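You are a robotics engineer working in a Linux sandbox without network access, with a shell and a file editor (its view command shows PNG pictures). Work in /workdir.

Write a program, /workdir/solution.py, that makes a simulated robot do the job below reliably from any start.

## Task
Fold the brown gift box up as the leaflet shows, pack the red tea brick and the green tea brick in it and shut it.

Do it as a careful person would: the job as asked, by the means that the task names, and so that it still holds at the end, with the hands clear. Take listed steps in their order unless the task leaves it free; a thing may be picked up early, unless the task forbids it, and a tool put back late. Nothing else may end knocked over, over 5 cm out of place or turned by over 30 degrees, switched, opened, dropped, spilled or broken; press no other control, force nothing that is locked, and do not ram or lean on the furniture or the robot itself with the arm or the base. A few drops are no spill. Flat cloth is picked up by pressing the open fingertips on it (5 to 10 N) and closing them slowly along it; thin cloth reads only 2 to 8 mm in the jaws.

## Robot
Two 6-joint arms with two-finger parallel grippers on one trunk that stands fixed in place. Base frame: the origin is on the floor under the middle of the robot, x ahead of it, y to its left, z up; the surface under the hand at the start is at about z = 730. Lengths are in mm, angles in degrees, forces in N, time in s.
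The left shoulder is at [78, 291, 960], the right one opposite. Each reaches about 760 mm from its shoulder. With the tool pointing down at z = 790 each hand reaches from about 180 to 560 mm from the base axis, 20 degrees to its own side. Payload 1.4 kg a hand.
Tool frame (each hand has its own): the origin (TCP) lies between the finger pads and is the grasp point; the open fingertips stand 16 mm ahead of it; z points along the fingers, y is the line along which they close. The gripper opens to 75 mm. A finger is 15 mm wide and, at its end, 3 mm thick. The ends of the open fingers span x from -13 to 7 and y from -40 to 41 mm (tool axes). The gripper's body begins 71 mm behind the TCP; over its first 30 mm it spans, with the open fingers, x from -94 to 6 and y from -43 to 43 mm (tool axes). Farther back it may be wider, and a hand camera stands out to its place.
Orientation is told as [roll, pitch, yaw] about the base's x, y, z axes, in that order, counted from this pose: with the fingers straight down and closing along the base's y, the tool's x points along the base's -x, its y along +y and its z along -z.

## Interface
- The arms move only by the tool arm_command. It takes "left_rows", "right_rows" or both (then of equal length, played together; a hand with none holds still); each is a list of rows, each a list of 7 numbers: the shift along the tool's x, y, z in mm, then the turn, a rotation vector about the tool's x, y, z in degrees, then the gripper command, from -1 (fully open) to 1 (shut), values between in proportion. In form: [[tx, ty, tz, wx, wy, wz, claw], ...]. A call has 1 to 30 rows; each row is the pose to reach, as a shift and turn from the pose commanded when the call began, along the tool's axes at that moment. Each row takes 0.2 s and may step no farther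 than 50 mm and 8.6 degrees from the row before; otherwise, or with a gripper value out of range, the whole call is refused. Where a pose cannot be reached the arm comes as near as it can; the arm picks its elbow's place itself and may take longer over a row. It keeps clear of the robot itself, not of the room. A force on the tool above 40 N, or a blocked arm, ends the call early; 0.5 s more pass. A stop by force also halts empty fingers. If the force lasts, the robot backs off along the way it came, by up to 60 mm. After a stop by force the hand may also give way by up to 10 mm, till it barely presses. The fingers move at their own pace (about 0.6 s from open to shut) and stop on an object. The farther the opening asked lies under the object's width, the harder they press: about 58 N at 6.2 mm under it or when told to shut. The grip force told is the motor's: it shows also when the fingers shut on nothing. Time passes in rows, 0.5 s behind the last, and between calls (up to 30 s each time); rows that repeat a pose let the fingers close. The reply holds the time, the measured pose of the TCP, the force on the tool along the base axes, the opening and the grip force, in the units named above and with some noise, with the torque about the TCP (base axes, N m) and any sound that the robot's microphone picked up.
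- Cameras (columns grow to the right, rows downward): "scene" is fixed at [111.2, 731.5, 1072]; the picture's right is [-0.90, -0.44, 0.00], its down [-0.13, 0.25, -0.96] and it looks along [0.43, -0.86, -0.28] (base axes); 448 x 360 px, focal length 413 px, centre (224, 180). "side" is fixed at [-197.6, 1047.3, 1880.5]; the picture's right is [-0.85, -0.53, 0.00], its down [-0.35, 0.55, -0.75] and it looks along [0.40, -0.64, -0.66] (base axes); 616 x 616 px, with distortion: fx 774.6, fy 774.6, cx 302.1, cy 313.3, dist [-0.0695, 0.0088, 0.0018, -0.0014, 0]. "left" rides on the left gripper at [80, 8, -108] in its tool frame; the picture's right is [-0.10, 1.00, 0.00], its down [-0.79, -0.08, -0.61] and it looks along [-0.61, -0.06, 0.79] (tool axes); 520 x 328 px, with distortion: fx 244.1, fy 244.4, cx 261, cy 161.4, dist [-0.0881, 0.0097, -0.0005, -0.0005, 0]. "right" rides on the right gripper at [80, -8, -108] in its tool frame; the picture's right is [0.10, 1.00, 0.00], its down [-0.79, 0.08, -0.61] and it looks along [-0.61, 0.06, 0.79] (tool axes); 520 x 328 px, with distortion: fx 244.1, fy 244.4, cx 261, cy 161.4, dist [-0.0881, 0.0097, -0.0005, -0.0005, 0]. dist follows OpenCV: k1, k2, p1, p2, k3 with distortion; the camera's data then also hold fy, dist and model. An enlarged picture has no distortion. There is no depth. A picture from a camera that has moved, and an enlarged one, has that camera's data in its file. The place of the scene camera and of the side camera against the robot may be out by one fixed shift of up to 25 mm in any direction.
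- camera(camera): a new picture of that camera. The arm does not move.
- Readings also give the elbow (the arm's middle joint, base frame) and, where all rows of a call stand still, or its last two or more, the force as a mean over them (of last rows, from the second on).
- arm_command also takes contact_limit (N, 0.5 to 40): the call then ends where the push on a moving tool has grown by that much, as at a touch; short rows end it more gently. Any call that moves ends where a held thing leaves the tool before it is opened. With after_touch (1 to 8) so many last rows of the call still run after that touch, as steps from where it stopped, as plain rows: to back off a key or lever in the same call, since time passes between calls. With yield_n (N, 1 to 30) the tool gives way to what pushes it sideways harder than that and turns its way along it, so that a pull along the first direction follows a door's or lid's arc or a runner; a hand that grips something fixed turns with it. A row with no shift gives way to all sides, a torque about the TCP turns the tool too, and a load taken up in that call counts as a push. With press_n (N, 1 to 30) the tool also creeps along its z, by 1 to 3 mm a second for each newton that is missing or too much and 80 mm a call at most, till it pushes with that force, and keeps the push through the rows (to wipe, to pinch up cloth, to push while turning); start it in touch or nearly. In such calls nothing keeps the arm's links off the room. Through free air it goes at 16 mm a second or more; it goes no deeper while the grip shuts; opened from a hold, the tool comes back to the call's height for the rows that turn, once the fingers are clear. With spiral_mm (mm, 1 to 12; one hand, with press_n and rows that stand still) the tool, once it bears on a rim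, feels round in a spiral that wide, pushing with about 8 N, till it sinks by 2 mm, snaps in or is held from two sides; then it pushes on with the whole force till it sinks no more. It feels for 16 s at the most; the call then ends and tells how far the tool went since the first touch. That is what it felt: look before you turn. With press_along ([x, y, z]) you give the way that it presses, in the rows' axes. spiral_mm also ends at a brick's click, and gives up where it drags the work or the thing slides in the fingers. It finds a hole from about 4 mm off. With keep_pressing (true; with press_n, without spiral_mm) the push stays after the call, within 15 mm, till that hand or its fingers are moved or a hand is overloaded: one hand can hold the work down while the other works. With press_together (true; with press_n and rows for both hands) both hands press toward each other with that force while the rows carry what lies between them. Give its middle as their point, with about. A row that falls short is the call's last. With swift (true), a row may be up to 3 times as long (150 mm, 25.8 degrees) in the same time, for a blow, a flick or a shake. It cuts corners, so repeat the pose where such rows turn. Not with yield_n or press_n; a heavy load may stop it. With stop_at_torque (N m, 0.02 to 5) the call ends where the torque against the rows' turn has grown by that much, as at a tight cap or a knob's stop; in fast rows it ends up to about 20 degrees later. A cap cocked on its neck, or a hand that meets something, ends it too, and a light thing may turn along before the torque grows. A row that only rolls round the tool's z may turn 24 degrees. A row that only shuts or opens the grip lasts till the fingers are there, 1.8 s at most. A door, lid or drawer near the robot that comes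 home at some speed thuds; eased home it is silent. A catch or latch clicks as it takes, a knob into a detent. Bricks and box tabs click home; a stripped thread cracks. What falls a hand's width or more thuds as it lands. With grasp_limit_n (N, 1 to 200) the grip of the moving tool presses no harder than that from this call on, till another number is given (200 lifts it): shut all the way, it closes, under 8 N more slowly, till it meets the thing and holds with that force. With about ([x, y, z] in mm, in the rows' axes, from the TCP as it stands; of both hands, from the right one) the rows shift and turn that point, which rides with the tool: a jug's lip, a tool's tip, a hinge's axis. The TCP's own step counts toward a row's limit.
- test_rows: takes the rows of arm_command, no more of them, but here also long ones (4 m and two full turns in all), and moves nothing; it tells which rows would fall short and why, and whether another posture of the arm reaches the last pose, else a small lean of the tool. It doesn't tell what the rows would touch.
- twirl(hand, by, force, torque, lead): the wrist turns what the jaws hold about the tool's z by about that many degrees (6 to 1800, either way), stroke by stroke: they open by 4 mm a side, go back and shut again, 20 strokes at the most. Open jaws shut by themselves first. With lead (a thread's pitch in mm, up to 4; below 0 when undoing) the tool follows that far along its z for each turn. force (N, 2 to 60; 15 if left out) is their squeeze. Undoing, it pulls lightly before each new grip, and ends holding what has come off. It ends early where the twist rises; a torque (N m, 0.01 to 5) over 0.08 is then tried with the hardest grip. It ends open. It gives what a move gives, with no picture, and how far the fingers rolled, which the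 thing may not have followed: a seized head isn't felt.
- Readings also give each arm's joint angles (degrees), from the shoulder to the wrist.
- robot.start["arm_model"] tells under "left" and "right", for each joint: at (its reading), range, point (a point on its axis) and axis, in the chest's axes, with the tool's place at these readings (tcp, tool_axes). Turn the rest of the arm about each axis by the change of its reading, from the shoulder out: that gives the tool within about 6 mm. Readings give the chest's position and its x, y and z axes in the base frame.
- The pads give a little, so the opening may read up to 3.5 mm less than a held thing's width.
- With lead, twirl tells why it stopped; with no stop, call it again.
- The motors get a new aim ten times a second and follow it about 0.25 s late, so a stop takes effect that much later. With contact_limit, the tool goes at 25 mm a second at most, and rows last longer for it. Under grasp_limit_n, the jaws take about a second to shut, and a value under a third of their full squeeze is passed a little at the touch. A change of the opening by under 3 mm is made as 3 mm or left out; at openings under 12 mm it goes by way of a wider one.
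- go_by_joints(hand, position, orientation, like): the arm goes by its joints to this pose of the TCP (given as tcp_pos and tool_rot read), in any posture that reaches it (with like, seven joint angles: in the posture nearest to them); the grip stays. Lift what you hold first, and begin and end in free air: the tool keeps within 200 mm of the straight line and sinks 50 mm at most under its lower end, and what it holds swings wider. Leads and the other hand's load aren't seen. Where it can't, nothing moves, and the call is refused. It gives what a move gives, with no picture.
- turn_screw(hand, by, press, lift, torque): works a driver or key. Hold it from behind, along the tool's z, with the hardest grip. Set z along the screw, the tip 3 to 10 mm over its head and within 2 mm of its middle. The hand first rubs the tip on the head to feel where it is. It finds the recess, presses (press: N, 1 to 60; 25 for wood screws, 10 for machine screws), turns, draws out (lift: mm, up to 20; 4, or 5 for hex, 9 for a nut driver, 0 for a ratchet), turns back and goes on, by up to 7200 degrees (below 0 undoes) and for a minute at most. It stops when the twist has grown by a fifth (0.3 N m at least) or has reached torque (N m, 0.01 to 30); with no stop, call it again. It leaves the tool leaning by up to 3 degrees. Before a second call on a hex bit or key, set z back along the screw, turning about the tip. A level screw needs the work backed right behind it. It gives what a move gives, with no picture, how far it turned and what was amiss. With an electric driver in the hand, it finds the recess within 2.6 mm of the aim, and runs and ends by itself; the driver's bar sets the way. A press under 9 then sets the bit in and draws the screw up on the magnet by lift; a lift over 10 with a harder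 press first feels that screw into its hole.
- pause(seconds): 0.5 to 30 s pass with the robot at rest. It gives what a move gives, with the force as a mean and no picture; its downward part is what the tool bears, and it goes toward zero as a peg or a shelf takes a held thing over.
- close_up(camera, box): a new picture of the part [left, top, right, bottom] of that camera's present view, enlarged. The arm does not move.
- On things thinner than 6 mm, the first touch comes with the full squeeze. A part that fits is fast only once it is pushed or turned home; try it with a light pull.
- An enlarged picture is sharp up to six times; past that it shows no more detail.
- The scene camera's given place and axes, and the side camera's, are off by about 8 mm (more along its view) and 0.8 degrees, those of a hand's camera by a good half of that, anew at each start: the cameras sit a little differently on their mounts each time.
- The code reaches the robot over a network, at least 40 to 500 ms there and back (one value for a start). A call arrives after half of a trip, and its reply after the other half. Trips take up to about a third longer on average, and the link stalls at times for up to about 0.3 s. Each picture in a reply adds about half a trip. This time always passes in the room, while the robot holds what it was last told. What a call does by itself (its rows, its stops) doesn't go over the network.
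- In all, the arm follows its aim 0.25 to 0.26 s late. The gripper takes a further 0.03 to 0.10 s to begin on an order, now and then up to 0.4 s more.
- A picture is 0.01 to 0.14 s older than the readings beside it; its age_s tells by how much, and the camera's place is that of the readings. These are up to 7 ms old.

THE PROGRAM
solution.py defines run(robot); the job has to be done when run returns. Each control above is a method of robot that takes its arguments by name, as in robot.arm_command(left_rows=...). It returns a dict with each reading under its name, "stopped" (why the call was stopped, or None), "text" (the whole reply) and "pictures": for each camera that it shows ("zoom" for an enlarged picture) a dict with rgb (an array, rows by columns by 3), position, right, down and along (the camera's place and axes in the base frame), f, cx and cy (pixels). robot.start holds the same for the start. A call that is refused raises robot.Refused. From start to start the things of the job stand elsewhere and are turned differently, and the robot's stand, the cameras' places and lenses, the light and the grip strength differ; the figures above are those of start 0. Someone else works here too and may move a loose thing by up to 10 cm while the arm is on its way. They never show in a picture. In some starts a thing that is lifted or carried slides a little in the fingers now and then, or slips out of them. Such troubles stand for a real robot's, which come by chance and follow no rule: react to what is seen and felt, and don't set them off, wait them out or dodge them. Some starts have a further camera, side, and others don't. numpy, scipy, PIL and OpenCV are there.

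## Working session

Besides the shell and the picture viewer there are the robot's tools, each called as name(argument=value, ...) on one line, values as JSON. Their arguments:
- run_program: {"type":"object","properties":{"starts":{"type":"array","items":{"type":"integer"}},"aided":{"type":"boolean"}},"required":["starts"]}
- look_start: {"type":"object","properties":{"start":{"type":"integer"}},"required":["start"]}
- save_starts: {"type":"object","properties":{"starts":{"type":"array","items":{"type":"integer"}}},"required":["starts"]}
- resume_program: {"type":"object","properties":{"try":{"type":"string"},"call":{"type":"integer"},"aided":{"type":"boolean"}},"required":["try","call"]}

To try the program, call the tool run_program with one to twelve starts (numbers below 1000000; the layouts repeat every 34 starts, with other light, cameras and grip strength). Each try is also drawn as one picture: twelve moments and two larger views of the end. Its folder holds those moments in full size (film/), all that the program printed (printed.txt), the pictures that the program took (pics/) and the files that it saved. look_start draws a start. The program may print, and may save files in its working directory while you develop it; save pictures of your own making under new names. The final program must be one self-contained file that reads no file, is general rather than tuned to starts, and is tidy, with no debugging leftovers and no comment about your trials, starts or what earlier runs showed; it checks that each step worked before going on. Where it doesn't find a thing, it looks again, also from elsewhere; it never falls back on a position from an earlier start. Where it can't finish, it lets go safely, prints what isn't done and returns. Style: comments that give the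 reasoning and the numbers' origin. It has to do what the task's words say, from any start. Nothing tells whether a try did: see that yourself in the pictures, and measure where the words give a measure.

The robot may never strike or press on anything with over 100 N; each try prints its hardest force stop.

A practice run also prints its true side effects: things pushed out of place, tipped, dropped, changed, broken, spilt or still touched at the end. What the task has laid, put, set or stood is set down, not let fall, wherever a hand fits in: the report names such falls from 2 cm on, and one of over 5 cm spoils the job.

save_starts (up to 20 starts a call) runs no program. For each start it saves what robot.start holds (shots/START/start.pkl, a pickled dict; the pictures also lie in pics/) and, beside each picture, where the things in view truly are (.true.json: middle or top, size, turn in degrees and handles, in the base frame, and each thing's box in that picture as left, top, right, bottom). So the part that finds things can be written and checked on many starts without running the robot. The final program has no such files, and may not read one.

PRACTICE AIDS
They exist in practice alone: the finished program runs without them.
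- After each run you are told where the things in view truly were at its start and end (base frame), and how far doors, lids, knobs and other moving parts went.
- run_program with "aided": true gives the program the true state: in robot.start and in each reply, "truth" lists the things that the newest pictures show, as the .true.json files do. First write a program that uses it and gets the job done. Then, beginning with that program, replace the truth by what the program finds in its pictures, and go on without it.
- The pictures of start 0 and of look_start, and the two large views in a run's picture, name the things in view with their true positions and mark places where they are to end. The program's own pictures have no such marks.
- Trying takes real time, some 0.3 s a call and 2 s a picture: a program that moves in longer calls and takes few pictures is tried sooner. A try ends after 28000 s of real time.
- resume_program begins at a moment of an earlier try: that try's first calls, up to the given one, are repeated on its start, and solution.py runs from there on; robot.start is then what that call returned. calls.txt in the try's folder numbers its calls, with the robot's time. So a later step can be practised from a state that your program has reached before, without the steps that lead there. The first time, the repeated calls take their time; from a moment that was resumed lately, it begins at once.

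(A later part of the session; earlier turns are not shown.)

```bash
cd /workdir; cat src/f_work.py
```

```text
# ---------------------------------------------------------------- the pieces of work
class Crease:
    """Tool poses about a crease. Its frame has y inward and z up; a positive roll leans the hand inward."""

    def __init__(self, frame, flip, lean):
        self.frame, self.flip, self.lean = frame, flip, lean

    def tool(self, y, z, roll, inner=0.0):
        """The pose (box frame) with the point `inner` mm inward of the fingertips' middle at (y, z)."""
        axes = rot(X, -roll) @ rot(Y, self.lean) @ rot(Z, 90 - 90 * self.flip) @ DOWN
        return self.frame @ tool_at((0, y, z), axes, self.flip * inner)

    def where(self, tool, inner=0.0):
        """(y, z) of that point for a tool pose in the box frame."""
        return carry(inv(self.frame) @ tool, (0, self.flip * inner, TIP))[1:]


def on_panel(angle, reach, off=0.0):
    """(y, z) of a point `reach` out from the crease and `off` to the inside of the panel's middle plane."""
    return vec(-reach * cos(angle) + off * sin(angle), CARD / 2 + reach * sin(angle) + off * cos(angle))


def clear_of_walls(M, front):
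    """Whether the shut fingers at M (box frame) keep off the sides, and off the front wall if that stands."""
    P = carry(M, np.concatenate([np.linspace(tip, root, 30) for tip, root in (
        ((6.5, y, TIP), (6.5, 5 * y, -40)) for y in (3, -3))] + [np.linspace((-6, 0, TIP), (-80, 0, -60), 40)]))
    P = P[P[:, 2] < 50]
    return not ((abs(P[:, 1]) > 72) & (abs(P[:, 0]) < 125)).any() and not (front and (P[:, 0] < -50).any())


def holding_stances(point, away, front=False):
    """Ways to stand shut fingertips on the base at `point`, upright or leaning toward `away` (degrees)."""
    tilts = [(0, 0)] + [(lean, away + turn) for lean in (15, 28) for turn in (-50, 0, 50)]
    poses = [(lean, tool_at((*point, CARD), rot(rot(Z, way) @ Y, lean) @ rot(Z, yaw) @ DOWN))
             for lean, way in tilts for yaw in range(0, 360, 45)]
    return [Stance([M, shifted(M, 50 * Z)], 0, lean / 10) for lean, M in poses if clear_of_walls(M, front)]


class Work:
    """A piece of work for one hand. If it has `holds`, the other hand presses the base down meanwhile."""
    hands, holds = HANDS, ()
    needs_table = np.zeros((1, 3))  # box points that must lie over the table

    def start(self, rig, hand, stance, hold):
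        self.rig, self.world, self.hand, self.stance, self.hold = rig, rig.world, hand, stance, hold

    def placed(self, M, push=(0, 0, 0)):
        """A box-frame pose in the base frame, commanded past it so far that the tips push so (box frame, N)."""
        box = self.world.box()
        return loaded(self.hand, box @ M, box[:3, :3] @ push)

    def tool(self):
        return inv(self.world.box()) @ self.rig.true(self.hand)

    def go(self, *way, **options):
        return self.rig.go(self.hand, *way, **options)

    def hold_down(self, press):
        rig, hand = self.rig, OTHER[self.hand]
        down, above = self.hold.poses
        rig.travel(hand, self.world.box() @ above, 0)
        rig.look(hand)
        down = self.world.box() @ down
        rig.go(hand, shifted(down, 8 * Z), step=12, hold=0)
        rig.go(hand, loaded(hand, down, -0.7 * press * Z), step=3, hold=2)
        for _ in range(3):
            missing = press - rig.force(hand)[2]
            if missing < 4:
                break
            rig.go(hand, shifted(rig.aim(hand), -min(missing / 2.5, 5) * Z), step=3, hold=2)
        st('hold')

    def let_up(self):
        hand = OTHER[self.hand]
        self.rig.go(hand, self.world.box() @ self.hold.poses[1], step=12)


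class Panel(Work):
    """Stands up a panel that lies flat on the table, with one hand: pinch, bite, and squeeze past upright."""
    BITE = 55
    inside, roll = 8, 32  # of the pinch

    def __init__(self, name, frames, length, overfold):
        self.name, self.length, self.overfold = name, length, overfold
        self.needs_table = np.array([carry(frame, (0, -length - 15, 0)) for frame in frames])
        creases = [Crease(frame, flip, lean) for frame in frames for flip in (1, -1) for lean in (0, -8, 8, -15, 15)]
        self.stances = [Stance(self.passes(c), 45, abs(c.lean) / 3, crease=c) for c in creases]

    def passes(self, crease):
        return [crease.tool(5, 0, self.roll, 22), crease.tool(-self.length, 5, self.BITE - 90),
                crease.tool(-self.length - 10, 45, self.BITE - 90), crease.tool(0, 70, 0)]

    def land(self, inside, roll, width, **look):
        """Sets the inner fingertip down `inside` the crease. Returns the height that it reads there."""
        crease = self.stance.crease
        self.rig.look(self.hand, **look)
        hover = self.placed(crease.tool(inside, 14, roll, width / 2))
        self.go(hover, step=10)
        offset = self.rig.settle(self.hand, hover) * (1, 1, 0)
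        self.go(shifted(self.placed(crease.tool(inside, -2, roll, width / 2)), offset), step=4)
        log('land', f1(offset), f1(crease.where(self.tool(), width / 2)), f0(self.rig.force(self.hand)))
        return crease.where(self.tool(), width / 2)[1]

    def pinch(self):
        """Clamps the panel between its crease and its cut edge and rolls the hand about the crease.

        Both fingertips must bear at first: the inner on the card, the outer on the table, 2.8 mm lower.
        Returns whether the panel stayed between them.
        """
        rig, crease, length, inside, press, level = self.rig, self.stance.crease, self.length, self.inside, 27, -2
        span = inside + length

        def at(roll, width, force, above=0, y=inside):
            return self.placed(crease.tool(y, floor + above, roll, width / 2), -force * Z)

        rig.travel(self.hand, self.placed(crease.tool(inside, 45, level, span / 2 + 3)), span + 6)
        floor = self.land(inside + 2, level, span + 6)
        self.go(at(level, span + 6, 0.6 * press, y=inside + 2), (at(level, span, press), span), step=2.5)
        clamped = at(level, span, press)
        self.go((clamped, 0), clamped, clamped, at(12, span - 1, press), turn=2.4, hold=0, grasp_limit_n=12)
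        width = rig.width(self.hand)
        held = width > length - 9
        st('rolled', f1(crease.where(self.tool(), rig.width(self.hand) / 2)))
        if held:
            # A lighter clamp from here on, or the inner fingertip would slide.
            self.go(*[at(roll, width, press) for roll in np.linspace(18, self.roll, 4)], turn=2.1, hold=8, grasp_limit_n=9)
            held = rig.width(self.hand) > length - 9
            st('pinch top', f1(crease.where(self.tool(), rig.width(self.hand) / 2)))
            self.go((at(self.roll, span + 6, press / 2), span + 6), hold=2, grasp_limit_n=200)
        self.go((at(10, span + 12, 0, 6), span + 12), at(0, span + 12, 0, 35), grasp_limit_n=200)
        self.world.expect(self.name, 20 if held else 5, 4)
        self.world.loosen(Tracker.BOX, 2, 0.5)
        st('pinched', held)
        return held

    def lower_pad(self, point, width, roll=BITE - 90):
        return self.placed(self.stance.crease.tool(*point, roll, -width / 2))

    def feel_table(self, width):
        """Touches the table outside the raised edge with the lower finger. Returns the height that it reads."""
        y = -self.length - 12
        self.go(self.lower_pad((y, 10), width), step=10, hold=0)
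        self.go(self.lower_pad((y, -3), width), step=3)
        tip = self.stance.crease.where(self.tool(), -width / 2)
        st('table', f1(tip))
        return vec(0, tip[1] - 1.5)  # the finger's back touches 1.5 mm under its pad's end

    def bite(self, to=105):
        """Slips the lower pad under the raised edge, shuts, and swings the panel up about its crease."""
        rig, crease, length, width = self.rig, self.stance.crease, self.length, 22
        along, across = on_panel(self.BITE, 1) - on_panel(self.BITE, 0), on_panel(self.BITE, 0, 1) - on_panel(0, 0)
        rig.travel(self.hand, self.lower_pad((-length - 12, 30), width), width, clear=25)
        rig.look(self.hand)
        edge, lift = on_panel(self.world.angle(self.name), length), self.feel_table(width)
        depth = min(16, (edge[1] - 4.4) / along[1])
        before, under = edge + 5 * along - width / 2 * across + lift, edge - 1.2 * across - depth * along + lift
        before[1] = max(before[1], under[1] + 1)
        self.go(self.lower_pad(before + (-2, 5), width), self.lower_pad(before, width), step=5)
        offset = rig.settle(self.hand, self.lower_pad(before, width))
        self.go(shifted(self.lower_pad(under + (1.5, 0), width), offset), step=3, hold=2)
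        st('under', f1(under), f1(crease.where(self.tool(), -width / 2)), f1(offset))
        rig.grip(self.hand, 0, 45, rows=3)
        st('bit')

        def swung(angle):
            return self.placed(crease.tool(*(on_panel(angle, length - depth) + lift), angle - 90))

        self.go(swung(self.BITE), *map(swung, np.linspace(self.BITE, to, 8)), step=4, turn=4, hold=5)
        st('swung')
        self.go(*map(swung, np.linspace(to, 75, 4)), turn=5, hold=0)
        self.go((swung(75), 30), hold=2, grasp_limit_n=200)
        self.go(self.placed(crease.tool(*on_panel(75, length + 25), -15)))
        self.world.expect(self.name, 0.52 * to, 8)
        self.world.loosen(Tracker.BOX, 5, 2)
        st('bitten')

    def squeeze(self, overfold):
        """With the inner fingertip standing on the card, the outer one folds the panel far past upright."""
        rig, crease, length, press = self.rig, self.stance.crease, self.length, 20
        inside, reach = length + 8, 0.62 * length
        rig.travel(self.hand, self.placed(crease.tool(inside, length + 14, 3, OPEN / 2)), OPEN, clear=45)
        floor = self.land(inside, 3, OPEN)

        def at(angle, force=press):
            y, z = on_panel(angle, reach, -CARD / 2) - (inside, CARD)
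            roll = np.degrees(np.arctan2(z, -y)) * np.interp(angle, (70, 110), (0.12, 1))
            width = -y / cos(roll)
            return self.placed(crease.tool(inside, floor, roll, width / 2), -force * Z), width

        self.go(self.placed(crease.tool(inside, floor, 3, OPEN / 2), -press * Z), step=3)
        self.go(*map(at, np.linspace(50, overfold, 16)), step=2.5, turn=2, hold=2)
        st('over', f'w{at(overfold)[1]:.0f}', f1(crease.where(self.tool(), rig.width(self.hand) / 2)))
        rig.wait(6)
        self.go(*[at(angle, 12) for angle in (120, 100, 80, 60)], step=5, turn=5, hold=0)
        self.go(self.placed(crease.tool(inside, length + 20, 3, 30)), step=15)
        self.world.expect(self.name, 0.56 * overfold, 8)
        self.world.loosen(Tracker.BOX, 3, 1)
        rig.look(self.hand)
        st('squeezed')

    def do(self):
        self.pinch()
        self.bite()
        self.squeeze(self.overfold)


def side_work(side):
    s = SIGN[side]
    return Panel(side + ' side', [planar(x, 81.5 * s, 90 + 90 * s) for x in (0, -40, 40)], 39.4, 150)


def wing_work(side):
    s = SIGN[side]
    return Panel(side + ' lid wing', [planar(178, 77 * s, 90 + 90 * s)], 31.3, 165)


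def flap_work():
    return Panel('lid flap', [planar(228.3, 0, 90)], 30.7, 165)


class Ear(Work):
    """Grips an ear by its faces and twists it round its crease. A push would only bend the side inward."""
    FAR = 140

    def __init__(self, side, end):
        s, e = SIGN[side], 1 if end == 'back' else -1
        self.name, self.side = f'{side} {end} ear', side + ' side'
        self.corner, self.out, self.inward = vec(63.2 * e, 81.5 * s, 0), e * X, -s * Y
        self.holds = holding_stances((190, -40 * s), -25 * s) + holding_stances((0, -33 * s), -90 * s, end == 'back')
        passes = (0, 60), (0, 17), (50, 17), (100, 17), (self.FAR, 17), (90, 60)
        self.stances = [Stance([self.at(angle, fin, lean, z) for angle, z in passes], 20, abs(lean) / 4 + (fin < 0),
                               grasp=(fin, lean)) for fin, lean in ((1, 0), (1, -10), (1, 10), (-1, -5), (-1, -14))]

    def at(self, angle, fin, lean, z):
        """The tool pose on the ear at `angle`; fin is 1 if the fingers' fin points away from the crease."""
        way = cos(angle) * self.out + sin(angle) * self.inward
        axes = np.c_[-fin * way, np.cross(Z, fin * way), -Z] @ rot(Y, lean)
        return tool_at(self.corner + (30 if fin > 0 else 39) * way + z * Z, axes)

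    def do(self):
        rig, world = self.rig, self.world

        def at(angle, z=17):
            return self.placed(self.at(angle, *self.stance.grasp, z))

        self.hold_down(26)
        first = world.angle(self.name)
        rig.travel(self.hand, at(first, 60), 40)
        rig.look(self.hand)
        self.go(at(first), step=12)
        rig.grip(self.hand, 0, 50)
        st('ear start')
        self.go(*map(at, np.linspace(first, self.FAR, 22)), turn=8, hold=3)
        st('ear far', f1(self.tool()[:3, 3] - (inv(world.box()) @ at(self.FAR))[:3, 3]))
        snap(self.hand)
        rig.wait(5)
        self.go(*map(at, np.linspace(self.FAR, 80, 9)), turn=8.2, hold=0)
        self.go((at(80), 24), hold=2, grasp_limit_n=200)
        self.go(at(80, 60), step=15)
        world.expect(self.name, 80, 6)
        world.loosen(Tracker.BOX, 3, 1.5)
        self.let_up()
        st('ear done')


FRONT = planar(-66.6, 0, -90)


class FrontEdge(Panel):
    """Pinches the inner wall's edge off the table, so that a finger gets under it."""
    inside, roll = 3, 30  # the inner fingertip stands on the narrow wall top; more roll would hit the ears

    def __init__(self):
        super().__init__('inner wall', [planar(-112.3, 0, -90)], 37.4, 0)

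    def passes(self, crease):
        return [crease.tool(5, 0, self.roll, 22), crease.tool(5, 0, 0, 22), crease.tool(0, 70, 0)]

    def do(self):
        self.pinch()


class FrontUp(Panel):
    """Ploughs under the raised edge, grips the inner wall, bends the top crease, and lifts the front wall.

    The top is bent first because the front wall has no stop: pushed past upright it drives the ears away.
    """
    WIDTH = 26

    def __init__(self):
        super().__init__('front wall', [FRONT], 83.1, 0)
        self.holds = holding_stances((30, 25), 0) + holding_stances((30, -25), 0)

    @staticmethod
    def gripped(crease, wall, inner):
        """The pose that holds the inner wall at `inner` degrees from flat with the front wall at `wall`."""
        return crease.tool(*(on_panel(wall, 39) + on_panel(inner, 29) - on_panel(0, 0)), inner - 90)

    def passes(self, crease):
        return [crease.tool(-95, z, self.BITE - 90, -self.WIDTH / 2) for z in (3, 30)] + [
            self.gripped(crease, *angles) for angles in ((12, 122), (65, 105))] + [crease.tool(-25, 95, 5)]

    def do(self):
        rig, world, width, crease = self.rig, self.world, self.WIDTH, self.stance.crease

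        def held(*angles):
            return shifted(self.placed(self.gripped(crease, *angles)), lift[1] * Z)

        self.hold_down(22)
        rig.travel(self.hand, self.lower_pad((-95, 30), width), width, clear=25)
        rig.look(self.hand)
        lift = self.feel_table(width)
        arc = [self.lower_pad(on_panel(angle, reach) + lift, width) for angle, reach in ((0.5, 92), (0.5, 74), (8, 68))]
        self.go(*arc, step=4, hold=0)
        st('ploughed')
        point = on_panel(28, 39) + on_panel(self.BITE, 29, -3) - on_panel(0, 0) + lift
        self.go(self.lower_pad(point, width), (self.lower_pad(point, 16), 16), (self.lower_pad(point, 6), 6), step=4)
        st('raised')
        rig.grip(self.hand, 0, 45, rows=3)
        st('bit')
        snap(self.hand)
        self.go(*itertools.starmap(held, np.linspace((28, self.BITE), (12, 122), 8)), step=5, turn=5, hold=15)
        st('bent')
        self.go(*itertools.starmap(held, np.linspace((12, 122), (65, 105), 6)), step=5, turn=5, hold=10)
        st('lifted')
        snap(self.hand)
        self.go(held(50, 103), held(38, 100), step=5, hold=0)
        self.go((held(38, 100), 30), hold=2, grasp_limit_n=200)
        self.go(self.placed(crease.tool(-25, 95, 5)), step=12)
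        for name, angle in (('front wall', 36), ('wall top', 30), ('inner wall', 30)):
            world.expect(name, angle, 10)
        rig.look(self.hand)
        self.let_up()
        st('front up')


class FrontRoll(Work):
    """The outer finger stands the front wall up; the inner one rolls the inner wall over the ears and home."""
    name = 'tabs'

    def __init__(self):
        creases = [Crease(FRONT, flip, lean) for flip in (1, -1) for lean in (0, -10, 10, -20, 20)]
        self.stances = [Stance([self.at(c, 62, -85, 30)[0], self.at(c, 62, -85)[0]]
                               + [self.at(c, turn)[0] for turn in (62, 120, 170)] + [c.tool(0, 75, 0)], 35,
                               abs(c.lean) / 4, crease=c) for c in creases]
        self.holds = holding_stances((35, 30), 0) + holding_stances((35, -30), 0)

    @staticmethod
    def at(crease, turn, *shift):
        """Pose and opening with the inner wall turned so far from straight up and the front wall nearly upright."""
        short = np.interp(turn, (120, 170), (4, 0))  # how far the wall's top stays short of upright
        inner = vec(-short, 40.4) + 6.7 * vec(sin(min(turn, 90)), cos(min(turn, 90))) + 26 * vec(sin(turn), cos(turn))
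        inner += CARD / 2 * vec(-cos(turn), sin(turn))
        z = np.interp(turn, (62, 90, 135, 170), (29, 27, 20, 15))
        outer = vec(-CARD / 2 - short * z / 40, z)
        middle, (dy, dz) = (inner + outer) / 2 + np.r_[shift, 0, 0][:2], inner - outer
        return crease.tool(*middle, -np.degrees(np.arctan2(dz, dy))), np.hypot(dy, dz)

    def do(self):
        rig, world, crease = self.rig, self.world, self.stance.crease

        def at(turn, *shift):
            M, width = self.at(crease, turn, *shift)
            return self.placed(M, -np.interp(turn, (62, 100, 170), (0, 8, 5)) * Z), width

        self.hold_down(22)
        rig.travel(self.hand, *at(62, -85, 30))
        rig.look(self.hand)
        self.go(at(62, -85), at(62, -40), step=10, hold=0)
        st('pushed')
        self.go(at(62), step=5, hold=0)
        for first in (62, 84, 106, 128, 150):
            st(f'turn{first}', f1(crease.where(self.tool(), rig.width(self.hand) / 2)), f1(crease.where(self.tool(), -rig.width(self.hand) / 2)))
            snap(self.hand)
            self.go(*map(at, np.linspace(first + 4, first + 22, 5)), step=4, turn=3, hold=0, loose=True)
        st('down')
        rig.grip(self.hand, 0)
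        st('squeezed')
        snap(self.hand)
        rig.grip(self.hand, 30)
        self.go(self.placed(crease.tool(3, 75, 0)), step=12)
        for name in ('front wall', 'wall top', 'inner wall'):
            world.expect(name, 90, 3)
        rig.look(self.hand)
        self.let_up()
        st('rolled')


class Handle(Work):
    """Slides the box over the table by one of its standing sides."""

    def __init__(self, sides):
        self.stances = []
        for side, x, flip, lean in itertools.product(sides, (0, -25, 25), (1, -1), (0, -15, 15)):
            crease = Crease(planar(x, 81.5 * SIGN[side], 90 + 90 * SIGN[side]), flip, lean)
            self.stances.append(Stance([crease.tool(-1, 16, -3), crease.tool(-3, 70, -3)], 30, abs(lean) / 5,
                                       crease=crease))

    def plan(self, way, far):
        """The hand and stance that take the box farthest along the way, and that part of the way."""
        def rated(hand, stance):
            margin = np.minimum.accumulate(margins(hand, stance, way, far)[0])
            count = (margin > ENOUGH).sum()
            return count, margin[max(count - 1, 0)], hand, stance

        count, _, hand, stance = max(itertools.starmap(rated, itertools.product(HANDS, self.stances)), key=lambda r: r[:2])
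        return hand, stance, way[:count]

    def do(self, way):
        rig, world = self.rig, self.world
        grasp, above = self.stance.poses
        rig.travel(self.hand, self.placed(above), 36)
        rig.look(self.hand)
        self.go(self.placed(grasp), step=12)
        rig.grip(self.hand, 0, 45)
        st('handle')
        held = inv(world.box()) @ rig.true(self.hand)
        self.go(*[box @ grasp for box in way], step=14, turn=4, hold=2)
        st('slid')
        box = rig.true(self.hand) @ inv(held)
        world.x[Tracker.BOX] = *box[:2, 3], heading(box)
        world.loosen(Tracker.BOX, 5, 2)
        rig.grip(self.hand, 30, rows=2)
        self.go(self.placed(above), step=15)
        rig.look(self.hand)
        st('moved')
```

```bash
cd /workdir; cat src/g_pack.py src/h_job.py dev/dbg.py dev/x3.py dev/mk.sh dev/show.sh dev/reach.py dev/off.py; ls start0 start0/pics pics runs
```

```text
# ---------------------------------------------------------------- the bricks
BRICK_HAND = {'red': 'left', 'green': 'right'}
GRASPS = [Stance([tool_at((0, 0, z), rot(Y, lean) @ rot(Z, yaw) @ DOWN) for z in (7, 70)], OPEN, abs(lean) / 4)
          for yaw in (0, 180) for lean in (0, -12, 12, -24, 24)]


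def see_brick(rig, pictures, colour, floor=TABLE):
    """The brick's pose from the picture that shows it best, or None. The leaflet's drawings lie beyond `far`."""
    fits = [fit_brick(picture, rig.world.camera(picture), hull, floor)
            for picture in pictures for hull in picture.bricks[colour]]
    fits = [(M, misfit) for M, misfit in fits if misfit < 4 and 120 < M[0, 3] < rig.far]
    log('  brick', colour, [(f0(M[:2, 3]), round(heading(M)), round(misfit, 1)) for M, misfit in fits])
    return min(fits, key=lambda fit: fit[1])[0] if fits else None


def brick_grasp(rig, hand, brick, goals):
    """(margin, grasp, goal) with which the hand reaches both the brick and one of the goals."""
    return max(((margins(hand, grasp, np.array([brick, goal]), rig.far)[0].min()
                 - abs(wrap(heading(goal) - heading(brick))) / 90, grasp, goal)
                for grasp in GRASPS for goal in goals), key=lambda found: found[0])


def take_brick(rig, hand, colour, goals):
    """Grips the brick across its width. Returns the grasp (brick frame) and the goal that suits it."""
    for _ in range(4):
        brick = rig.bricks[colour]
        _, grasp, goal = brick_grasp(rig, hand, brick, goals)
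        rig.travel(hand, brick @ grasp.poses[1], OPEN)
        seen = see_brick(rig, [rig.picture(hand)], colour)
        if seen is None:
            raise Stuck(f'the {colour} brick is not in sight')
        if abs(wrap(heading(seen) - heading(brick))) > 90:
            seen = seen @ planar(0, 0, 180)
        rig.bricks[colour] = seen
        if np.linalg.norm(seen[:2, 3] - brick[:2, 3]) > 25 or abs(wrap(heading(seen) - heading(brick))) > 15:
            continue
        rig.go(hand, seen @ shifted(grasp.poses[0], 28 * Z), seen @ grasp.poses[0], step=12)
        rig.grip(hand, 0, 35)
        st('brick gripped')
        if abs(rig.width(hand) - BRICK[1]) < 6:
            return inv(seen) @ rig.true(hand), goal
        rig.go(hand, (rig.aim(hand), OPEN), hold=2, grasp_limit_n=200)
        rig.go(hand, seen @ grasp.poses[1])
    raise Stuck(f'the {colour} brick cannot be gripped')


def park(rig, colour):
    """Sets a brick aside, so that the box can be turned and the hands can lean beside it."""
    hand = BRICK_HAND[colour]
    spot = (np.clip(400, rig.near + 60, rig.far - 60), 440 * SIGN[hand])
    held, goal = take_brick(rig, hand, colour, [planar(*spot, turn + 20 * SIGN[hand], TABLE) for turn in (0, 180)])
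    rig.go(hand, *[shifted(M @ held, 14 * Z) for M in (rig.bricks[colour], goal)], step=20, turn=7, hold=0)
    rig.go(hand, shifted(goal @ held, -2 * Z), step=4, hold=2)
    st('parked')
    rig.go(hand, (rig.aim(hand), OPEN), hold=2, grasp_limit_n=200)
    rig.go(hand, shifted(goal @ held, 70 * Z))
    rig.bricks[colour] = goal


def survey(rig):
    """Finds the blank, and calibrates the hand cameras on the way."""
    world = rig.world
    for hand in HANDS:
        rig.travel(hand, tool_at((290, 190 * SIGN[hand], 980), rot(Z, -15 * SIGN[hand]) @ DOWN), OPEN)
    for hand in HANDS:
        rig.mount[hand], score = rig.calibrate(hand)
        log('cal', hand, '%.2f' % score, f1(rig.mount[hand][:3, 3]))
    pictures = [rig.picture(viewer) for viewer in ('scene', *HANDS)]
    world.x[:2] = 420, 0
    log('survey', world.find(pictures, range(0, 360, 8)))
    corners = carry(world.box(), box_corners({}))
    rig.near, rig.far = corners[:, 0].min(), corners[:, 0].max() + 10
    rig.bricks = {colour: see_brick(rig, pictures, colour) for colour in BRICK_HAND}
    st('found', rig.near, rig.far)


def move_box(rig, goal):
    handle = Handle([side for side in HANDS if side + ' side' in rig.done])
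    for _ in range(3):
        whole = way_to(rig, goal)
        hand, stance, way = handle.plan(whole, rig.far)
        log('move', hand, len(way), f0(goal[:2, 3]), round(heading(goal)))
        rig.rest(OTHER[hand])
        handle.start(rig, hand, stance, None)
        handle.do(way)
        if len(way) == len(whole):
            return


def work_through(rig, steps):
    """Does the steps in their order; within a step, whichever work the arms reach best comes first."""
    while True:
        steps = [left for left in ([work for work in step if work.name not in rig.done] for step in steps) if left]
        if not steps:
            return
        box = rig.world.box()
        (margin, hand, stance, hold), work = max(
            ((choose(work, box, rig.far), work) for work in steps[0]),
            key=lambda found: found[0][0] - 99 * (not on_table(found[1], box, rig.near)))
        if rig.done and (margin < ENOUGH or not on_table(work, box, rig.near)):
            move_box(rig, best_station(rig, steps))
            mark('moved')
            continue
        log('WORK', work.name, hand, round(margin))
        for arm in HANDS:
            rig.rest(arm)
        work.start(rig, hand, stance, hold)
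        work.do()
        rig.done.append(work.name)
        mark(work.name)


def folding_steps():
    return [[side_work(side) for side in HANDS], [Ear(side, 'front') for side in HANDS],
            [FrontEdge()], [FrontUp()], [FrontRoll()], [Ear(side, 'back') for side in HANDS],
            [wing_work(side) for side in HANDS] + [flap_work()]]


# ---- development harness
import pickle, copy, sys, os
LOG = open('log.txt', 'a')
def log(*a):
    print(*a, file=LOG); LOG.flush()
f1 = lambda v: '[' + ' '.join('%.1f' % x for x in v) + ']'
f0 = lambda v: '[' + ' '.join('%.0f' % x for x in v) + ']'
ab = lambda k: ''.join(w[0] for w in k.split()).upper() if k != 'lid' else 'LID'
class Dev:
    truth = {}; calls = 0; rig = None; saved = []; shown = {}
class Proxy:
    def __init__(s, robot):
        s._r = robot; s.start = robot.start; s.Refused = robot.Refused; s.note(robot.start)
    def note(s, r):
        for t in r.get('truth', []): Dev.truth[t['name'].replace('brown gift box', 'box').replace('box ', '')] = t
        if 'left_tcp_pos' in r:
            extra = [l[:160] for l in r['text'].split('\n') if l and not l.startswith(('time', 'left_', 'right_', 'chest', 'left joints', 'right joints')) and 'as much as was asked' not in l and 'stops so far' not in l]
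            if extra and Dev.calls: log('  #', Dev.calls, extra)
        return r
    def __getattr__(s, name):
        def call(**k):
            r = getattr(s._r, name)(**k); Dev.calls += 1
            return s.note(r)
        return call
def st(tag, *more):
    rig = Dev.rig; w = rig.world; tr = Dev.truth; s = ''
    for h in HANDS:
        if rig.read(h)[2, 3] < 830 and abs(rig.read(h)[1, 3]) < 410 or rig.width(h) < 70:
            s += f" {h[0]}:F{f0(w.box()[:3, :3].T @ rig.force(h))} w{rig.width(h)} g{rig.reply[h + '_grasp_force']:.0f}"
    if 'box' in tr:
        b = tr['box']; now = {k: t['now'] for k, t in tr.items() if 'now' in t}
        s += f" B{f0(b['centre'][:2])}{wrap(b['yaw'] + 90):.0f}{' tilt%d' % b['tilt'] if b['tilt'] else ''}"
        s += ''.join(f" {ab(k)}={a:.0f}" for k, a in now.items() if abs(a - Dev.shown.get(k, 0)) > 0.7); Dev.shown.update({k: a for k, a in now.items() if abs(a - Dev.shown.get(k, 0)) > 0.7})
    log(f"{tag} c{Dev.calls} t{rig.reply['time']:.0f}" + s, *more)
def snap(v):
    if SNAP: Dev.rig.robot.camera(camera=v)
SNAP = True; CHEAT = True
_look = Rig.look
def look(self, viewer, *a, **k):
    w = self.world; tr = Dev.truth
    if CHEAT:
        for n in HINGES:
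            if n in tr and abs(w.angle(n) - tr[n]['now']) > 3: w.expect(n, tr[n]['now'], 2)
    met = _look(self, viewer, *a, **k)
    off = ''.join(f" {ab(n)}={w.angle(n):.0f}" + (f"/{tr[n]['now']:.0f}" if n in tr else '') for n in HINGES if n in k or (n in tr and abs(w.angle(n) - tr[n]['now']) > 4))
    log(f"  look {viewer} c{Dev.calls} met{met:.2f} box{f1(w.x[:3])} err{f1(w.x[Tracker.VIEWER[viewer]])}{off}")
    return met
Rig.look = look
_picture = Rig.picture
def picture(self, viewer):
    p = _picture(self, viewer); os.makedirs('seen', exist_ok=True)
    pickle.dump(dict(x=self.world.x, P=self.world.P, tint=self.tint[viewer], place=p.place, pivot=p.pivot, hidden=np.packbits(p.hidden), viewer=viewer, truth=Dev.truth), open(f'seen_{Dev.calls:04d}.pkl', 'wb'))
    return p
Rig.picture = picture
def mark(name, **more):
    """a moment that a later try can resume from"""
    rig = Dev.rig
    Dev.saved.append(dict(name=name, calls=Dev.calls, time=rig.reply['time'], truth=dict(Dev.truth), x=rig.world.x.copy(), P=rig.world.P.copy(), more=more,
                          rig=copy.deepcopy({k: v for k, v in rig.__dict__.items() if k not in ('robot', 'world')})))
    pickle.dump(Dev.saved, open('marks.pkl', 'wb')); log(f'== mark {name} call {Dev.calls}')
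def begin(robot):
    """the rig, fresh or as it was at the mark of an earlier try that this try resumes; and that mark's name"""
    import glob
    rig = Dev.rig = Rig.__new__(Rig)
    t = robot.start.get('time', 0)
    if t:
        for f in sorted(glob.glob('/workdir/runs/*/marks.pkl'), reverse=True):
            marks = pickle.load(open(f, 'rb'))
            hit = [i for i, m in enumerate(marks) if abs(m['time'] - t) < 0.06 and np.allclose(m['rig']['reply']['left_tcp_pos'] + m['rig']['reply']['right_tcp_pos'], robot.start['left_tcp_pos'] + robot.start['right_tcp_pos'], atol=1.5)]
            if hit:
                m = marks[hit[-1]]; Dev.saved = marks[:hit[-1] + 1]; Dev.truth.update(m['truth']); rig.__init__(Proxy(robot)); Dev.calls = m['calls']
                rig.__dict__.update(copy.deepcopy(m['rig'])); rig.world.x, rig.world.P = m['x'].copy(), m['P'].copy(); rig.wanted = dict(rig.command); Dev.shown.clear()
                log('resumed', f, m['name']); return rig, m['name']
        raise RuntimeError('no mark at %s' % t)
    rig.__init__(Proxy(robot))
    return rig, None
def run(robot):
    rig, at = begin(robot)
    if not at:
        survey(rig); mark('survey')
        for colour in BRICK_HAND: park(rig, colour)
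        mark('parked')
    work_through(rig, folding_steps()[:5])
cd /workdir; cat src/[a-h]_*.py dev/dbg.py "${@/#/dev/}" > solution.py; python3 -m py_compile solution.py
#!/bin/bash
# last run's log, without the good looks
cd /workdir; n=$(ls runs | sort -V | tail -1 | cut -d_ -f1); for d in runs/${1:-$n}_*; do echo "--- $d"; grep -v -e '^  look.*met0\.[789]' -e '^== mark' -e '^cal' -e '^land' -e '^  brick' $d/log.txt | sed 's/ w0.0 g[0-9]*//' | cut -c1-140; grep -A12 Traceback $d/printed.txt | tail -6; done
import pickle,sys,time,glob
exec(''.join(open(f).read() for f in sorted(glob.glob('/workdir/src/[a-h]_*.py'))))
np.set_printoptions(precision=1,suppress=True,linewidth=200)
LAY=pickle.load(open('/workdir/dev/layouts.pkl','rb'))
def table(work,y=0,far=670,xs=range(300,521,40),hs=range(-180,180,30)):
    print(getattr(work,'name',''),'y',y,len(work.stances),len(work.holds)); print('    ',' '.join('%5d'%h for h in hs))
    for x in xs:
        print(x,' ',' '.join('%4.0f%s'%(lambda c:(max(c[0],-99),c[1][0]))(choose(work,planar(x,y,h,TABLE),far)) for h in hs))
import pickle,json,glob,sys,time
exec(''.join(open(f'/workdir/src/{n}.py').read() for n in ('a_geom','b_arm','c_see')))
np.set_printoptions(precision=1,suppress=True,linewidth=200)
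def read(r,h): return pose(Rotation.from_euler('xyz',r[h+'_tool_rot'],degrees=True).as_matrix()@DOWN,r[h+'_tcp_pos'])
def overlay(t,p,scale=1.5):
    im=np.clip(p.rgb[...,::-1].astype('f4')*1.5,0,255).astype('u1'); im[p.unseen]=im[p.unseen]//2+np.array([60,0,0],'u1'); im=cv2.resize(im,None,fx=scale,fy=scale,interpolation=cv2.INTER_CUBIC)
    for u in p.outline()[0]: cv2.circle(im,tuple(((u+.5)*scale-.5).round().astype(int)),0,(0,255,255))
    for u in t._edges(p)[0]: cv2.circle(im,tuple(((u+.5)*scale-.5).round().astype(int)),1,(0,0,255),-1)
    return im
def sheet(ims,cols,f='/tmp/m.png'):
    H=max(i.shape[0] for i in ims); W=max(i.shape[1] for i in ims); ims=[cv2.copyMakeBorder(i,0,H-i.shape[0],0,W-i.shape[1],0) for i in ims]
    while len(ims)%cols: ims.append(ims[0]*0)
    cv2.imwrite(f,np.vstack([np.hstack(ims[i:i+cols]) for i in range(0,len(ims),cols)]))
def truth_of(n):
    out={}
    for f in glob.glob(f'/workdir/shots/{n}/pics/*.true.json'):
        for t in json.load(open(f))['things']: out[t['name'].replace('brown gift box','box').replace('box ','')]=t
    return out
pics:

runs:
003_start0
004_start0
005_start0
006_start0
007_start0
008_start0
008_start21
008_start3
009_start0
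010_start0
011_start26
012_start26
013_start26
014_start26
015_start26
016_start21
017_start21
018_start21
019_start21
020_start5
020_start6
020_start8
021_start18
021_start6
021_start8
022_start14
022_start6
022_start8
023_start0
023_start5
024_start5
025_start5
026_start5

start0:
pics

start0/pics:
000_left.json
000_left.png
000_right.json
000_right.png
000_scene.json
000_scene.png
000_side.json
000_side.png
```

```bash
cd /workdir; bash dev/show.sh 026; ls runs/026_start5 runs/026_start5/film runs/026_start5/pics | head -80
```

```text
--- runs/026_start5
resumed /workdir/runs/025_start5/marks.pkl left front ear
WORK inner wall right 15
rolled c158 t345 r:F[-2 -1 25] w40.8 g12 B[371 -55]100 RFE=74 RS=74 WT=6 RBE=-1 IW=9 LFE=88 LS=80 [5.9 2.8]
pinch top c159 t349 r:F[-1 0 22] w33.7 g10 B[372 -55]100 RFE=79 RS=79 WT=6 IW=28 [0.2 2.9]
pinched c161 t352 r:F[-0 -2 -1] w52.0 g0 B[372 -54]100 RFE=74 RS=80 WT=-1 IW=9 True
WORK front wall right 6
hold c166 t365 l:F[9 4 25] B[373 -55]100
table c170 t371 l:F[6 1 21] r:F[-2 0 10] w25.8 g0 B[373 -57]100 [-95.0 5.0]
ploughed c171 t373 l:F[7 3 22] r:F[-5 -1 -0] w26.5 g2 B[374 -57]100 FW=1 WT=2 IW=12
raised c172 t377 l:F[6 1 20] r:F[-2 1 -0] w5.4 g1 B[374 -57]100 FW=22 WT=10 IW=22
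bit c173 t378 l:F[6 2 20] r:F[-2 -0 0] w2.0 g51 B[374 -57]100 WT=11 IW=24
bent c175 t385 l:F[5 1 18] r:F[-3 4 1] w2.0 g51 B[375 -58]100 FW=24 WT=16 IW=83
lifted c176 t390 l:F[3 1 15] r:F[-1 -1 -3] w2.0 g51 B[374 -60]99 RFE=79 RS=76 FW=58 WT=7 IW=42
front up c182 t397 l:F[1 -0 -1] r:F[1 -0 -1] w29.9 g0 B[370 -55]98 RFE=74 FW=29 WT=5 IW=45
WORK tabs right 12
hold c188 t413 l:F[5 0 23] B[370 -56]98
pushed c191 t418 l:F[6 0 23] r:F[-4 -2 2] w39.8 g0 B[370 -56]98 RFE=78 RS=74 FW=58 WT=9 IW=59
turn62 c192 t420 l:F[5 1 23] r:F[-3 -1 2] w39.8 g0 B[370 -56]98 RFE=101 FW=93 WT=12 IW=68 LFE=109 [21.7 57.3] [-6.9 29.6]
turn84 c194 t423 l:F[6 0 23] r:F[-5 -3 10] w37.1 g1 B[370 -56]98 RFE=99 WT=14 IW=77 LFE=106 LS=80 [28.7 51.0] [-3.3 32.2]
turn106 c196 t424 l:F[5 -0 22] r:F[-8 -2 22] w34.0 g0 B[370 -56]98 RFE=100 RS=75 WT=16 IW=79 [30.4 46.9] [-1.5 35.1]
turn128 c198 t427 l:F[6 1 23] r:F[-6 -3 27] w28.2 g1 B[370 -56]98 RFE=97 RS=77 FW=92 WT=14 IW=89 LFE=99 [28.7 41.6] [1.1 35.9]
turn150 c200 t429 l:F[6 -0 24] r:F[-1 -4 26] w22.8 g17 B[370 -56]98 RFE=90 RS=80 FW=90 WT=13 IW=113 LFE=90 LS=81 [23.0 33.4] [0.3 32.0]
down c202 t430 l:F[5 -0 22] r:F[-1 -6 28] w19.0 g38 B[370 -56]98 RFE=90 RS=82 WT=17 IW=118 LFE=90 LS=82
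squeezed c203 t432 l:F[5 0 23] r:F[-1 -5 29] w16.0 g40 B[370 -56]98 RS=83 WT=22 IW=121 LS=83
  look right c207 met0.65 box[368.6 -44.9 100.7] err[-0.1 23.1 -2.4 -2.3 1.4 2.5]
  # 208 ['stopped in row 7 (right hand): the held thing left the tool; the commanded pose is now the measured one']
rolled c208 t439 l:F[0 1 -1] r:F[0 -1 -1] w29.2 g9 B[378 -68]98 tilt5 RS=87 FW=87 WT=9 IW=126 BW=-1 LS=87 LID=-1 LLW=1
runs/026_start5:
calls.txt
film
film.png
log.txt
marks.pkl
pics
printed.txt
seen
seen_0152.pkl
seen_0164.pkl
seen_0168.pkl
seen_0181.pkl
seen_0186.pkl
seen_0190.pkl
seen_0207.pkl
solution.py

runs/026_start5/film:
00_318s.png
01_336s.png
02_336s.png
03_355s.png
04_355s.png
05_377s.png
06_377s.png
07_397s.png
08_397s.png
09_418s.png
10_418s.png
11_439s.png

runs/026_start5/pics:
189_right.json
189_right.png
203_left.json
203_left.png
207_right.json
207_right.png
214_right.json
214_right.png
217_right.json
217_right.png
221_right.json
221_right.png
227_left.json
227_left.png
231_right.json
231_right.png
235_right.json
235_right.png
237_right.json
237_right.png
239_right.json
239_right.png
241_right.json
241_right.png
243_right.json
243_right.png
246_right.json
246_right.png
249_right.json
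249_right.png
```

View /workdir/start0/pics/000_side.png

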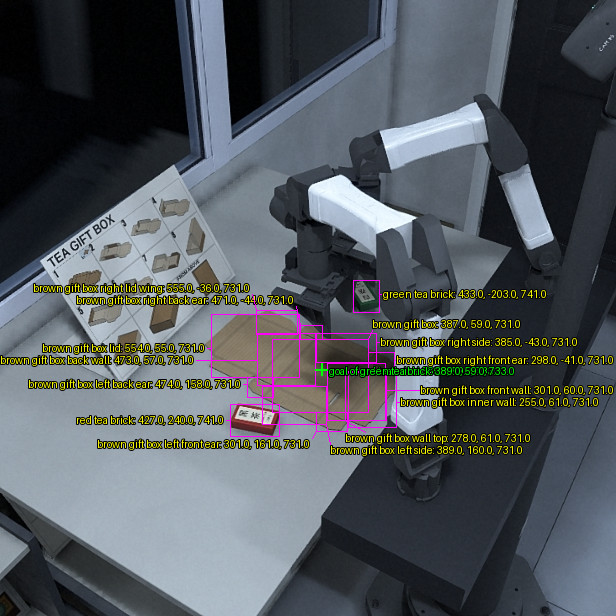

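```bash
cd /workdir; cat dev/mont.py; python3 dev/mont.py 3 520 runs/026_start5/pics/{217,221,235,237,239,241,243,246,249}_right.png
```

```text
import sys
from PIL import Image, ImageDraw
def mont(files,out,cols=3,W=600):
    ims=[Image.open(f).convert('RGB') for f in files]
    ims=[i.resize((W,int(W*i.size[1]/i.size[0])),Image.LANCZOS) for i in ims]
    rows=[ims[i:i+cols] for i in range(0,len(ims),cols)]
    H=sum(max(i.size[1] for i in r) for r in rows)
    M=Image.new('RGB',(W*min(cols,len(ims)),H)); y=0;k=0
    for r in rows:
        for j,i in enumerate(r):
            M.paste(i,(j*W,y)); ImageDraw.Draw(M).text((j*W+3,y+3),files[k].split('/')[-1],fill=(255,255,0)); k+=1
        y+=max(i.size[1] for i in r)
    M.save(out)
if __name__=='__main__':
    mont(sys.argv[3:],'/tmp/m.png',int(sys.argv[1]),int(sys.argv[2]))
```

View /tmp/m.png

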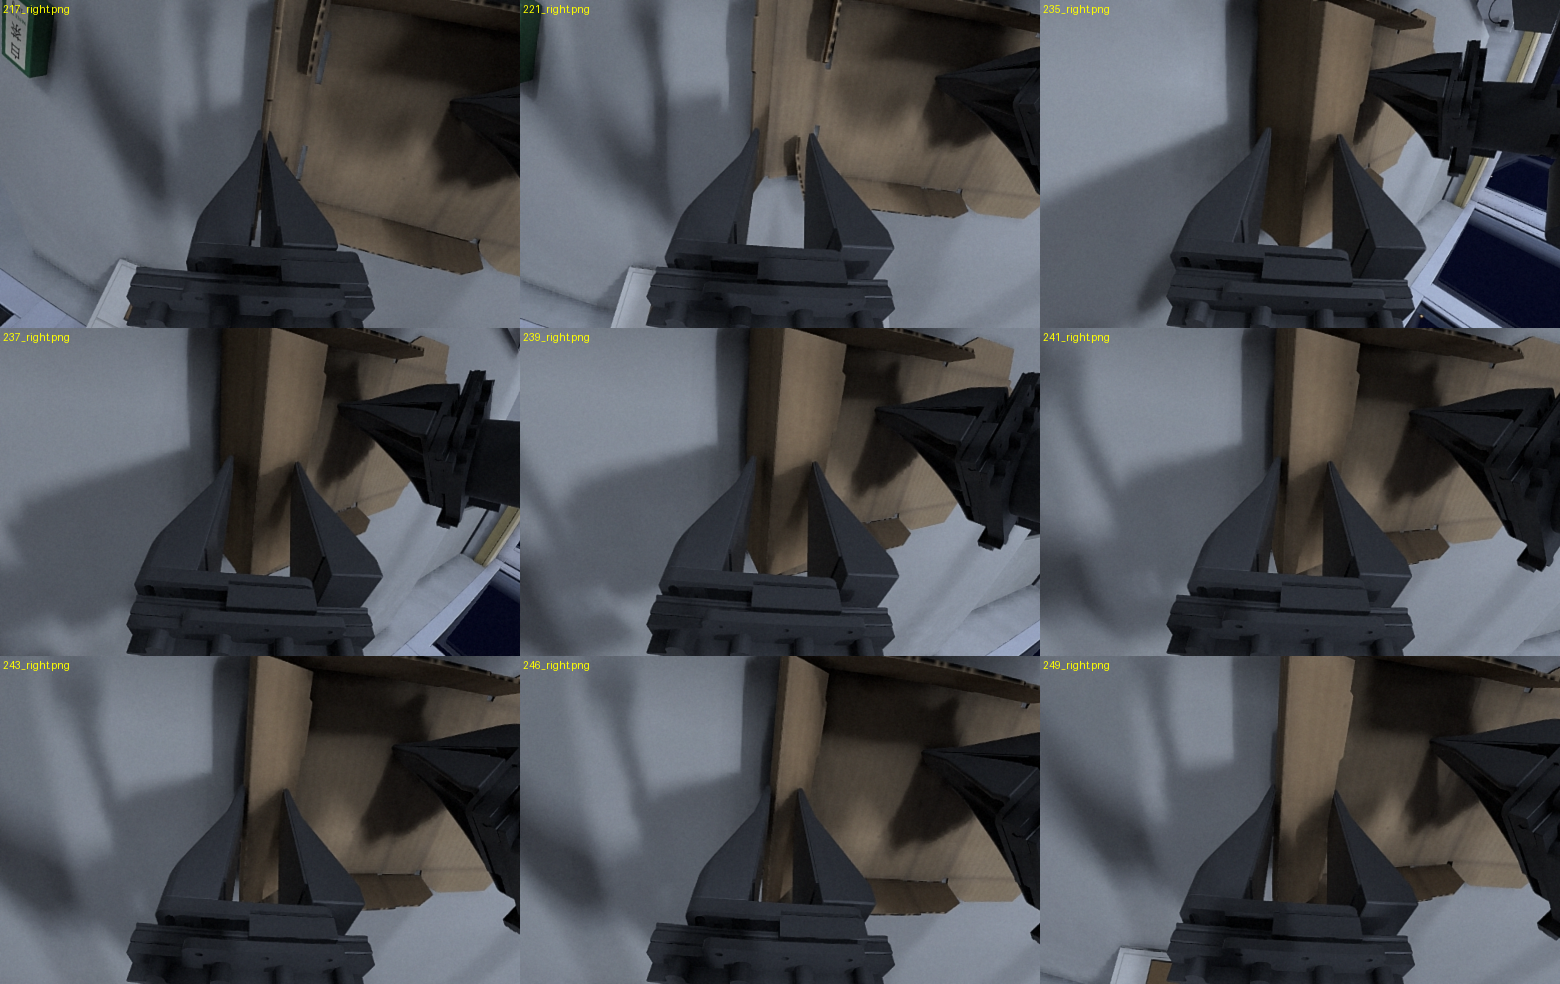

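```bash
cd /workdir; for r in 017 018 019; do echo "--- $r"; grep -v '^  look' runs/${r}_*/log.txt | cut -c1-200 | tail -32; done
```

```text
--- 017
roll20 w36.8 t17 r:F[-0 1 5] w0.0 g0 B[396 -16]3 RBE=1 tip [-1.8 -15.6 6.4] r8.1
roll30 w36.7 t21 r:F[0 5 23] w0.0 g0 B[396 -16]3 RBE=1 tip [-2.3 -16.9 7.7] r28.8
open t25 r:F[0 -0 -1] w47.4 g0 B[396 -16]3 RBE=1 tip [-2.8 -8.7 9.1] r0.9
look left 152 0.08 [1.9 3.1 0.1] [2.3 -0.5 -1.7]
hold t36 l:F[-1 4 19] w0.0 g46 B[396 -16]3 RBE=1
look right 141 0.12 [-3.9 0.6 1.3] [-0.4 -5.5 2.1]
table t42 r:F[-2 -1 11] w28.8 g0 B[396 -16]3 RBE=1 tip [-3.8 -30.2 28.6] r-47.9
6.808200323580209
[-3.4 -51.2 8.0]
in -40 t46 r:F[0 -0 -1] w29.4 g0 B[396 -16]3 RBE=1 [-6.6 -41.8 5.6]
in -33 t48 r:F[1 -3 1] w29.4 g0 B[396 -16]3 RBE=1 [-6.2 -37.2 5.4]
in -27 t49 r:F[0 -7 4] w29.4 g1 B[396 -16]3 RBE=1 [-6.8 -36.0 5.2]
in -23 t51 r:F[2 -8 1] w29.8 g1 B[396 -16]3 RBE=1 [-6.9 -36.2 5.7]
in -18 t53 r:F[2 -1 -1] w29.4 g0 B[396 -16]3 RBE=1 [-5.6 -23.1 14.1]
push70 t56 l:F[1 3 21] w0.0 g46 r:F[0 -0 -1] w29.4 g0 B[396 -16]3 RBE=1 [-3.2 -0.4 29.4]
push106 t59 l:F[1 3 22] w0.0 g46 r:F[-2 -1 0] w29.4 g0 B[396 -16]3 RBE=1 [0.3 17.7 29.3]
rest t62 r:F[-0 0 1] w29.4 g0 B[396 -16]3 RBE=1
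push106 t65 l:F[1 3 21] w0.0 g46 r:F[-2 -0 1] w29.4 g0 B[396 -16]3 RBE=1 [0.8 17.8 30.1]
waited t91 r:F[-1 -0 0] w29.4 g0 B[396 -16]3 RBE=1
rest t94 r:F[0 -0 0] w29.4 g0 B[396 -16]3 RBE=1
push130 t96 l:F[1 3 21] w0.0 g46 r:F[-2 -1 0] w29.4 g0 B[396 -16]3 RBE=1 [-0.7 25.0 22.1]
rest t99 r:F[0 -0 1] w29.4 g0 B[396 -16]3 RBE=1
push130 t102 l:F[1 3 21] w0.0 g46 r:F[-2 -1 0] w29.4 g0 B[396 -16]3 RBE=1 [-1.0 25.9 21.8]
waited t128 r:F[-1 -0 0] w29.4 g0 B[396 -16]3 RBE=1
rest t131 r:F[-0 0 0] w29.4 g0 B[396 -16]3 RBE=1
push150 t135 l:F[1 2 21] w0.0 g46 r:F[-2 -1 0] w29.4 g0 B[396 -16]3 RBE=1 [-1.9 26.1 12.1]
rest t138 r:F[-0 0 1] w29.4 g0 B[396 -17]3 RBE=1
push170 t142 l:F[1 3 21] w0.0 g46 r:F[-1 -1 3] w29.4 g0 B[396 -17]3 RBE=1 [-4.1 24.8 4.7]
rest t146 r:F[-0 0 0] w29.4 g0 B[396 -17]3 RBE=1
push170 t150 l:F[1 3 21] w0.0 g46 r:F[-2 -1 3] w29.4 g0 B[396 -17]3 RBE=1 [-4.9 25.0 5.0]
waited t175 r:F[-1 -2 5] w29.4 g0 B[396 -17]3 RBE=1
rest t180 r:F[-0 -0 1] w29.4 g0 B[396 -17]3 RBE=1
--- 018
cal left 0.11 [0.9 6.3 -2.7]
cal right 0.23 [4.5 0.8 -3.5]
look right 134 0.10 [-2.7 6.2 1.4] [1.3 -3.6 2.5]
look left 117 0.08 [3.9 2.3 10.6] [-3.5 0.8 5.6]
hold t92 l:F[2 4 30] w0.0 g46 B[405 5]1 RS=56
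push70 t98 l:F[3 4 30] w0.0 g46 r:F[-0 -2 -1] w0.0 g12 B[404 5]1 RS=79 [-3.1 -2.4 34.6]
push106 t101 l:F[3 4 30] w0.0 g46 r:F[-3 -4 2] w0.0 g11 B[404 5]1 RS=108 [-1.6 13.7 35.7]
rest t104 r:F[-0 -0 1] w0.0 g11 B[404 5]1 RS=59
push106 t107 l:F[2 4 29] w0.0 g45 r:F[-2 -3 1] w0.0 g11 B[404 5]1 RS=109 [-0.3 14.0 36.0]
waited t133 r:F[-1 -3 2] w0.0 g12 B[404 5]1 RS=110
rest t136 r:F[-0 -0 1] w0.0 g12 B[404 5]1 RS=65
push130 t139 l:F[2 4 29] w0.0 g46 r:F[-1 -2 3] w0.0 g12 B[404 5]1 RS=133 [3.1 26.9 30.0]
rest t142 r:F[0 0 1] w0.0 g11 B[404 5]1 RS=72
push130 t144 l:F[2 4 29] w0.0 g46 r:F[-2 -1 0] w0.0 g12 B[404 5]1 RS=72 [1.2 27.5 29.5]
waited t170 r:F[-1 -0 0] w0.0 g11 B[404 4]2 RS=72
rest t173 r:F[-1 0 2] w0.0 g11 B[404 4]2 RS=34
push150 t176 l:F[2 4 30] w0.0 g46 r:F[-2 -1 1] w0.0 g12 B[404 4]2 RS=55 [-0.0 29.9 18.9]
rest t179 r:F[-1 1 2] w0.0 g11 B[404 4]2 RS=35
push170 t182 l:F[2 4 29] w0.0 g46 r:F[-0 -0 0] w0.0 g12 B[404 4]2 RS=55 [-2.1 28.2 8.1]
rest t186 r:F[-0 0 1] w0.0 g12 B[404 4]2 RS=33
push170 t189 l:F[2 3 30] w0.0 g46 r:F[-2 -1 0] w0.0 g11 B[404 4]2 RS=54 [-2.7 26.5 8.0]
waited t215 r:F[-1 -0 0] w0.0 g12 B[404 3]2 RS=54
rest t219 r:F[-1 1 1] w0.0 g11 B[404 3]2 RS=36
--- 019
resumed 104.1 104.1
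push100 t107 r:F[-3 -3 0] w0.0 g11 B[404 5]1 RS=95 [-2.6 4.9 28.2]
push120 t110 r:F[-2 -4 3] w0.0 g12 B[404 5]1 RS=112 [-3.1 12.0 26.4]
push135 t113 r:F[-2 -4 4] w0.0 g11 B[404 5]1 RS=121 [-2.4 13.0 21.7]
push150 t116 r:F[-1 -4 6] w0.0 g12 B[404 5]1 RS=134 [-2.4 16.3 18.8]
rest t119 r:F[0 0 -0] w0.0 g12 B[404 5]1 RS=75
push150 t122 r:F[-1 -3 10] w0.0 g11 B[404 5]1 RS=138 RFE=-6 RBE=-6 [0.4 22.0 21.6]
push165 t124 r:F[1 -3 15] w0.0 g12 B[404 5]1 RS=145 RFE=-24 RBE=-24 [-0.1 23.5 18.3]
push180 t127 r:F[1 -2 18] w0.0 g12 B[404 5]1 RS=154 RFE=-55 RBE=-55 [0.0 25.3 14.0]
rest t131 r:F[0 -1 0] w0.0 g12 B[404 5]1 RS=90 RFE=-34 RBE=-34
push180 t134 r:F[1 -0 16] w0.0 g11 B[404 5]1 RS=160 RFE=-74 RBE=-74 [4.1 28.4 12.7]
waited t154 r:F[1 -1 16] w0.0 g11 B[404 5]1 RS=160 RFE=-78 RBE=-78
rest t158 r:F[0 -0 1] w0.0 g12 B[404 4]1 RS=96 RFE=-44 RBE=-44
push180 t161 r:F[2 -1 15] w0.0 g11 B[404 4]1 RS=160 RFE=-76 RBE=-76 [2.9 29.0 13.0]
waited t192 r:F[2 -1 16] w0.0 g11 B[403 4]1 RS=160 RFE=-78 RBE=-78
rest t195 r:F[0 -0 0] w0.0 g11 B[403 4]1 RS=96 RFE=-45 RBE=-45
later t226 r:F[-0 -0 0] w0.0 g12 B[403 4]1 RS=96 RFE=-45 RBE=-45
```

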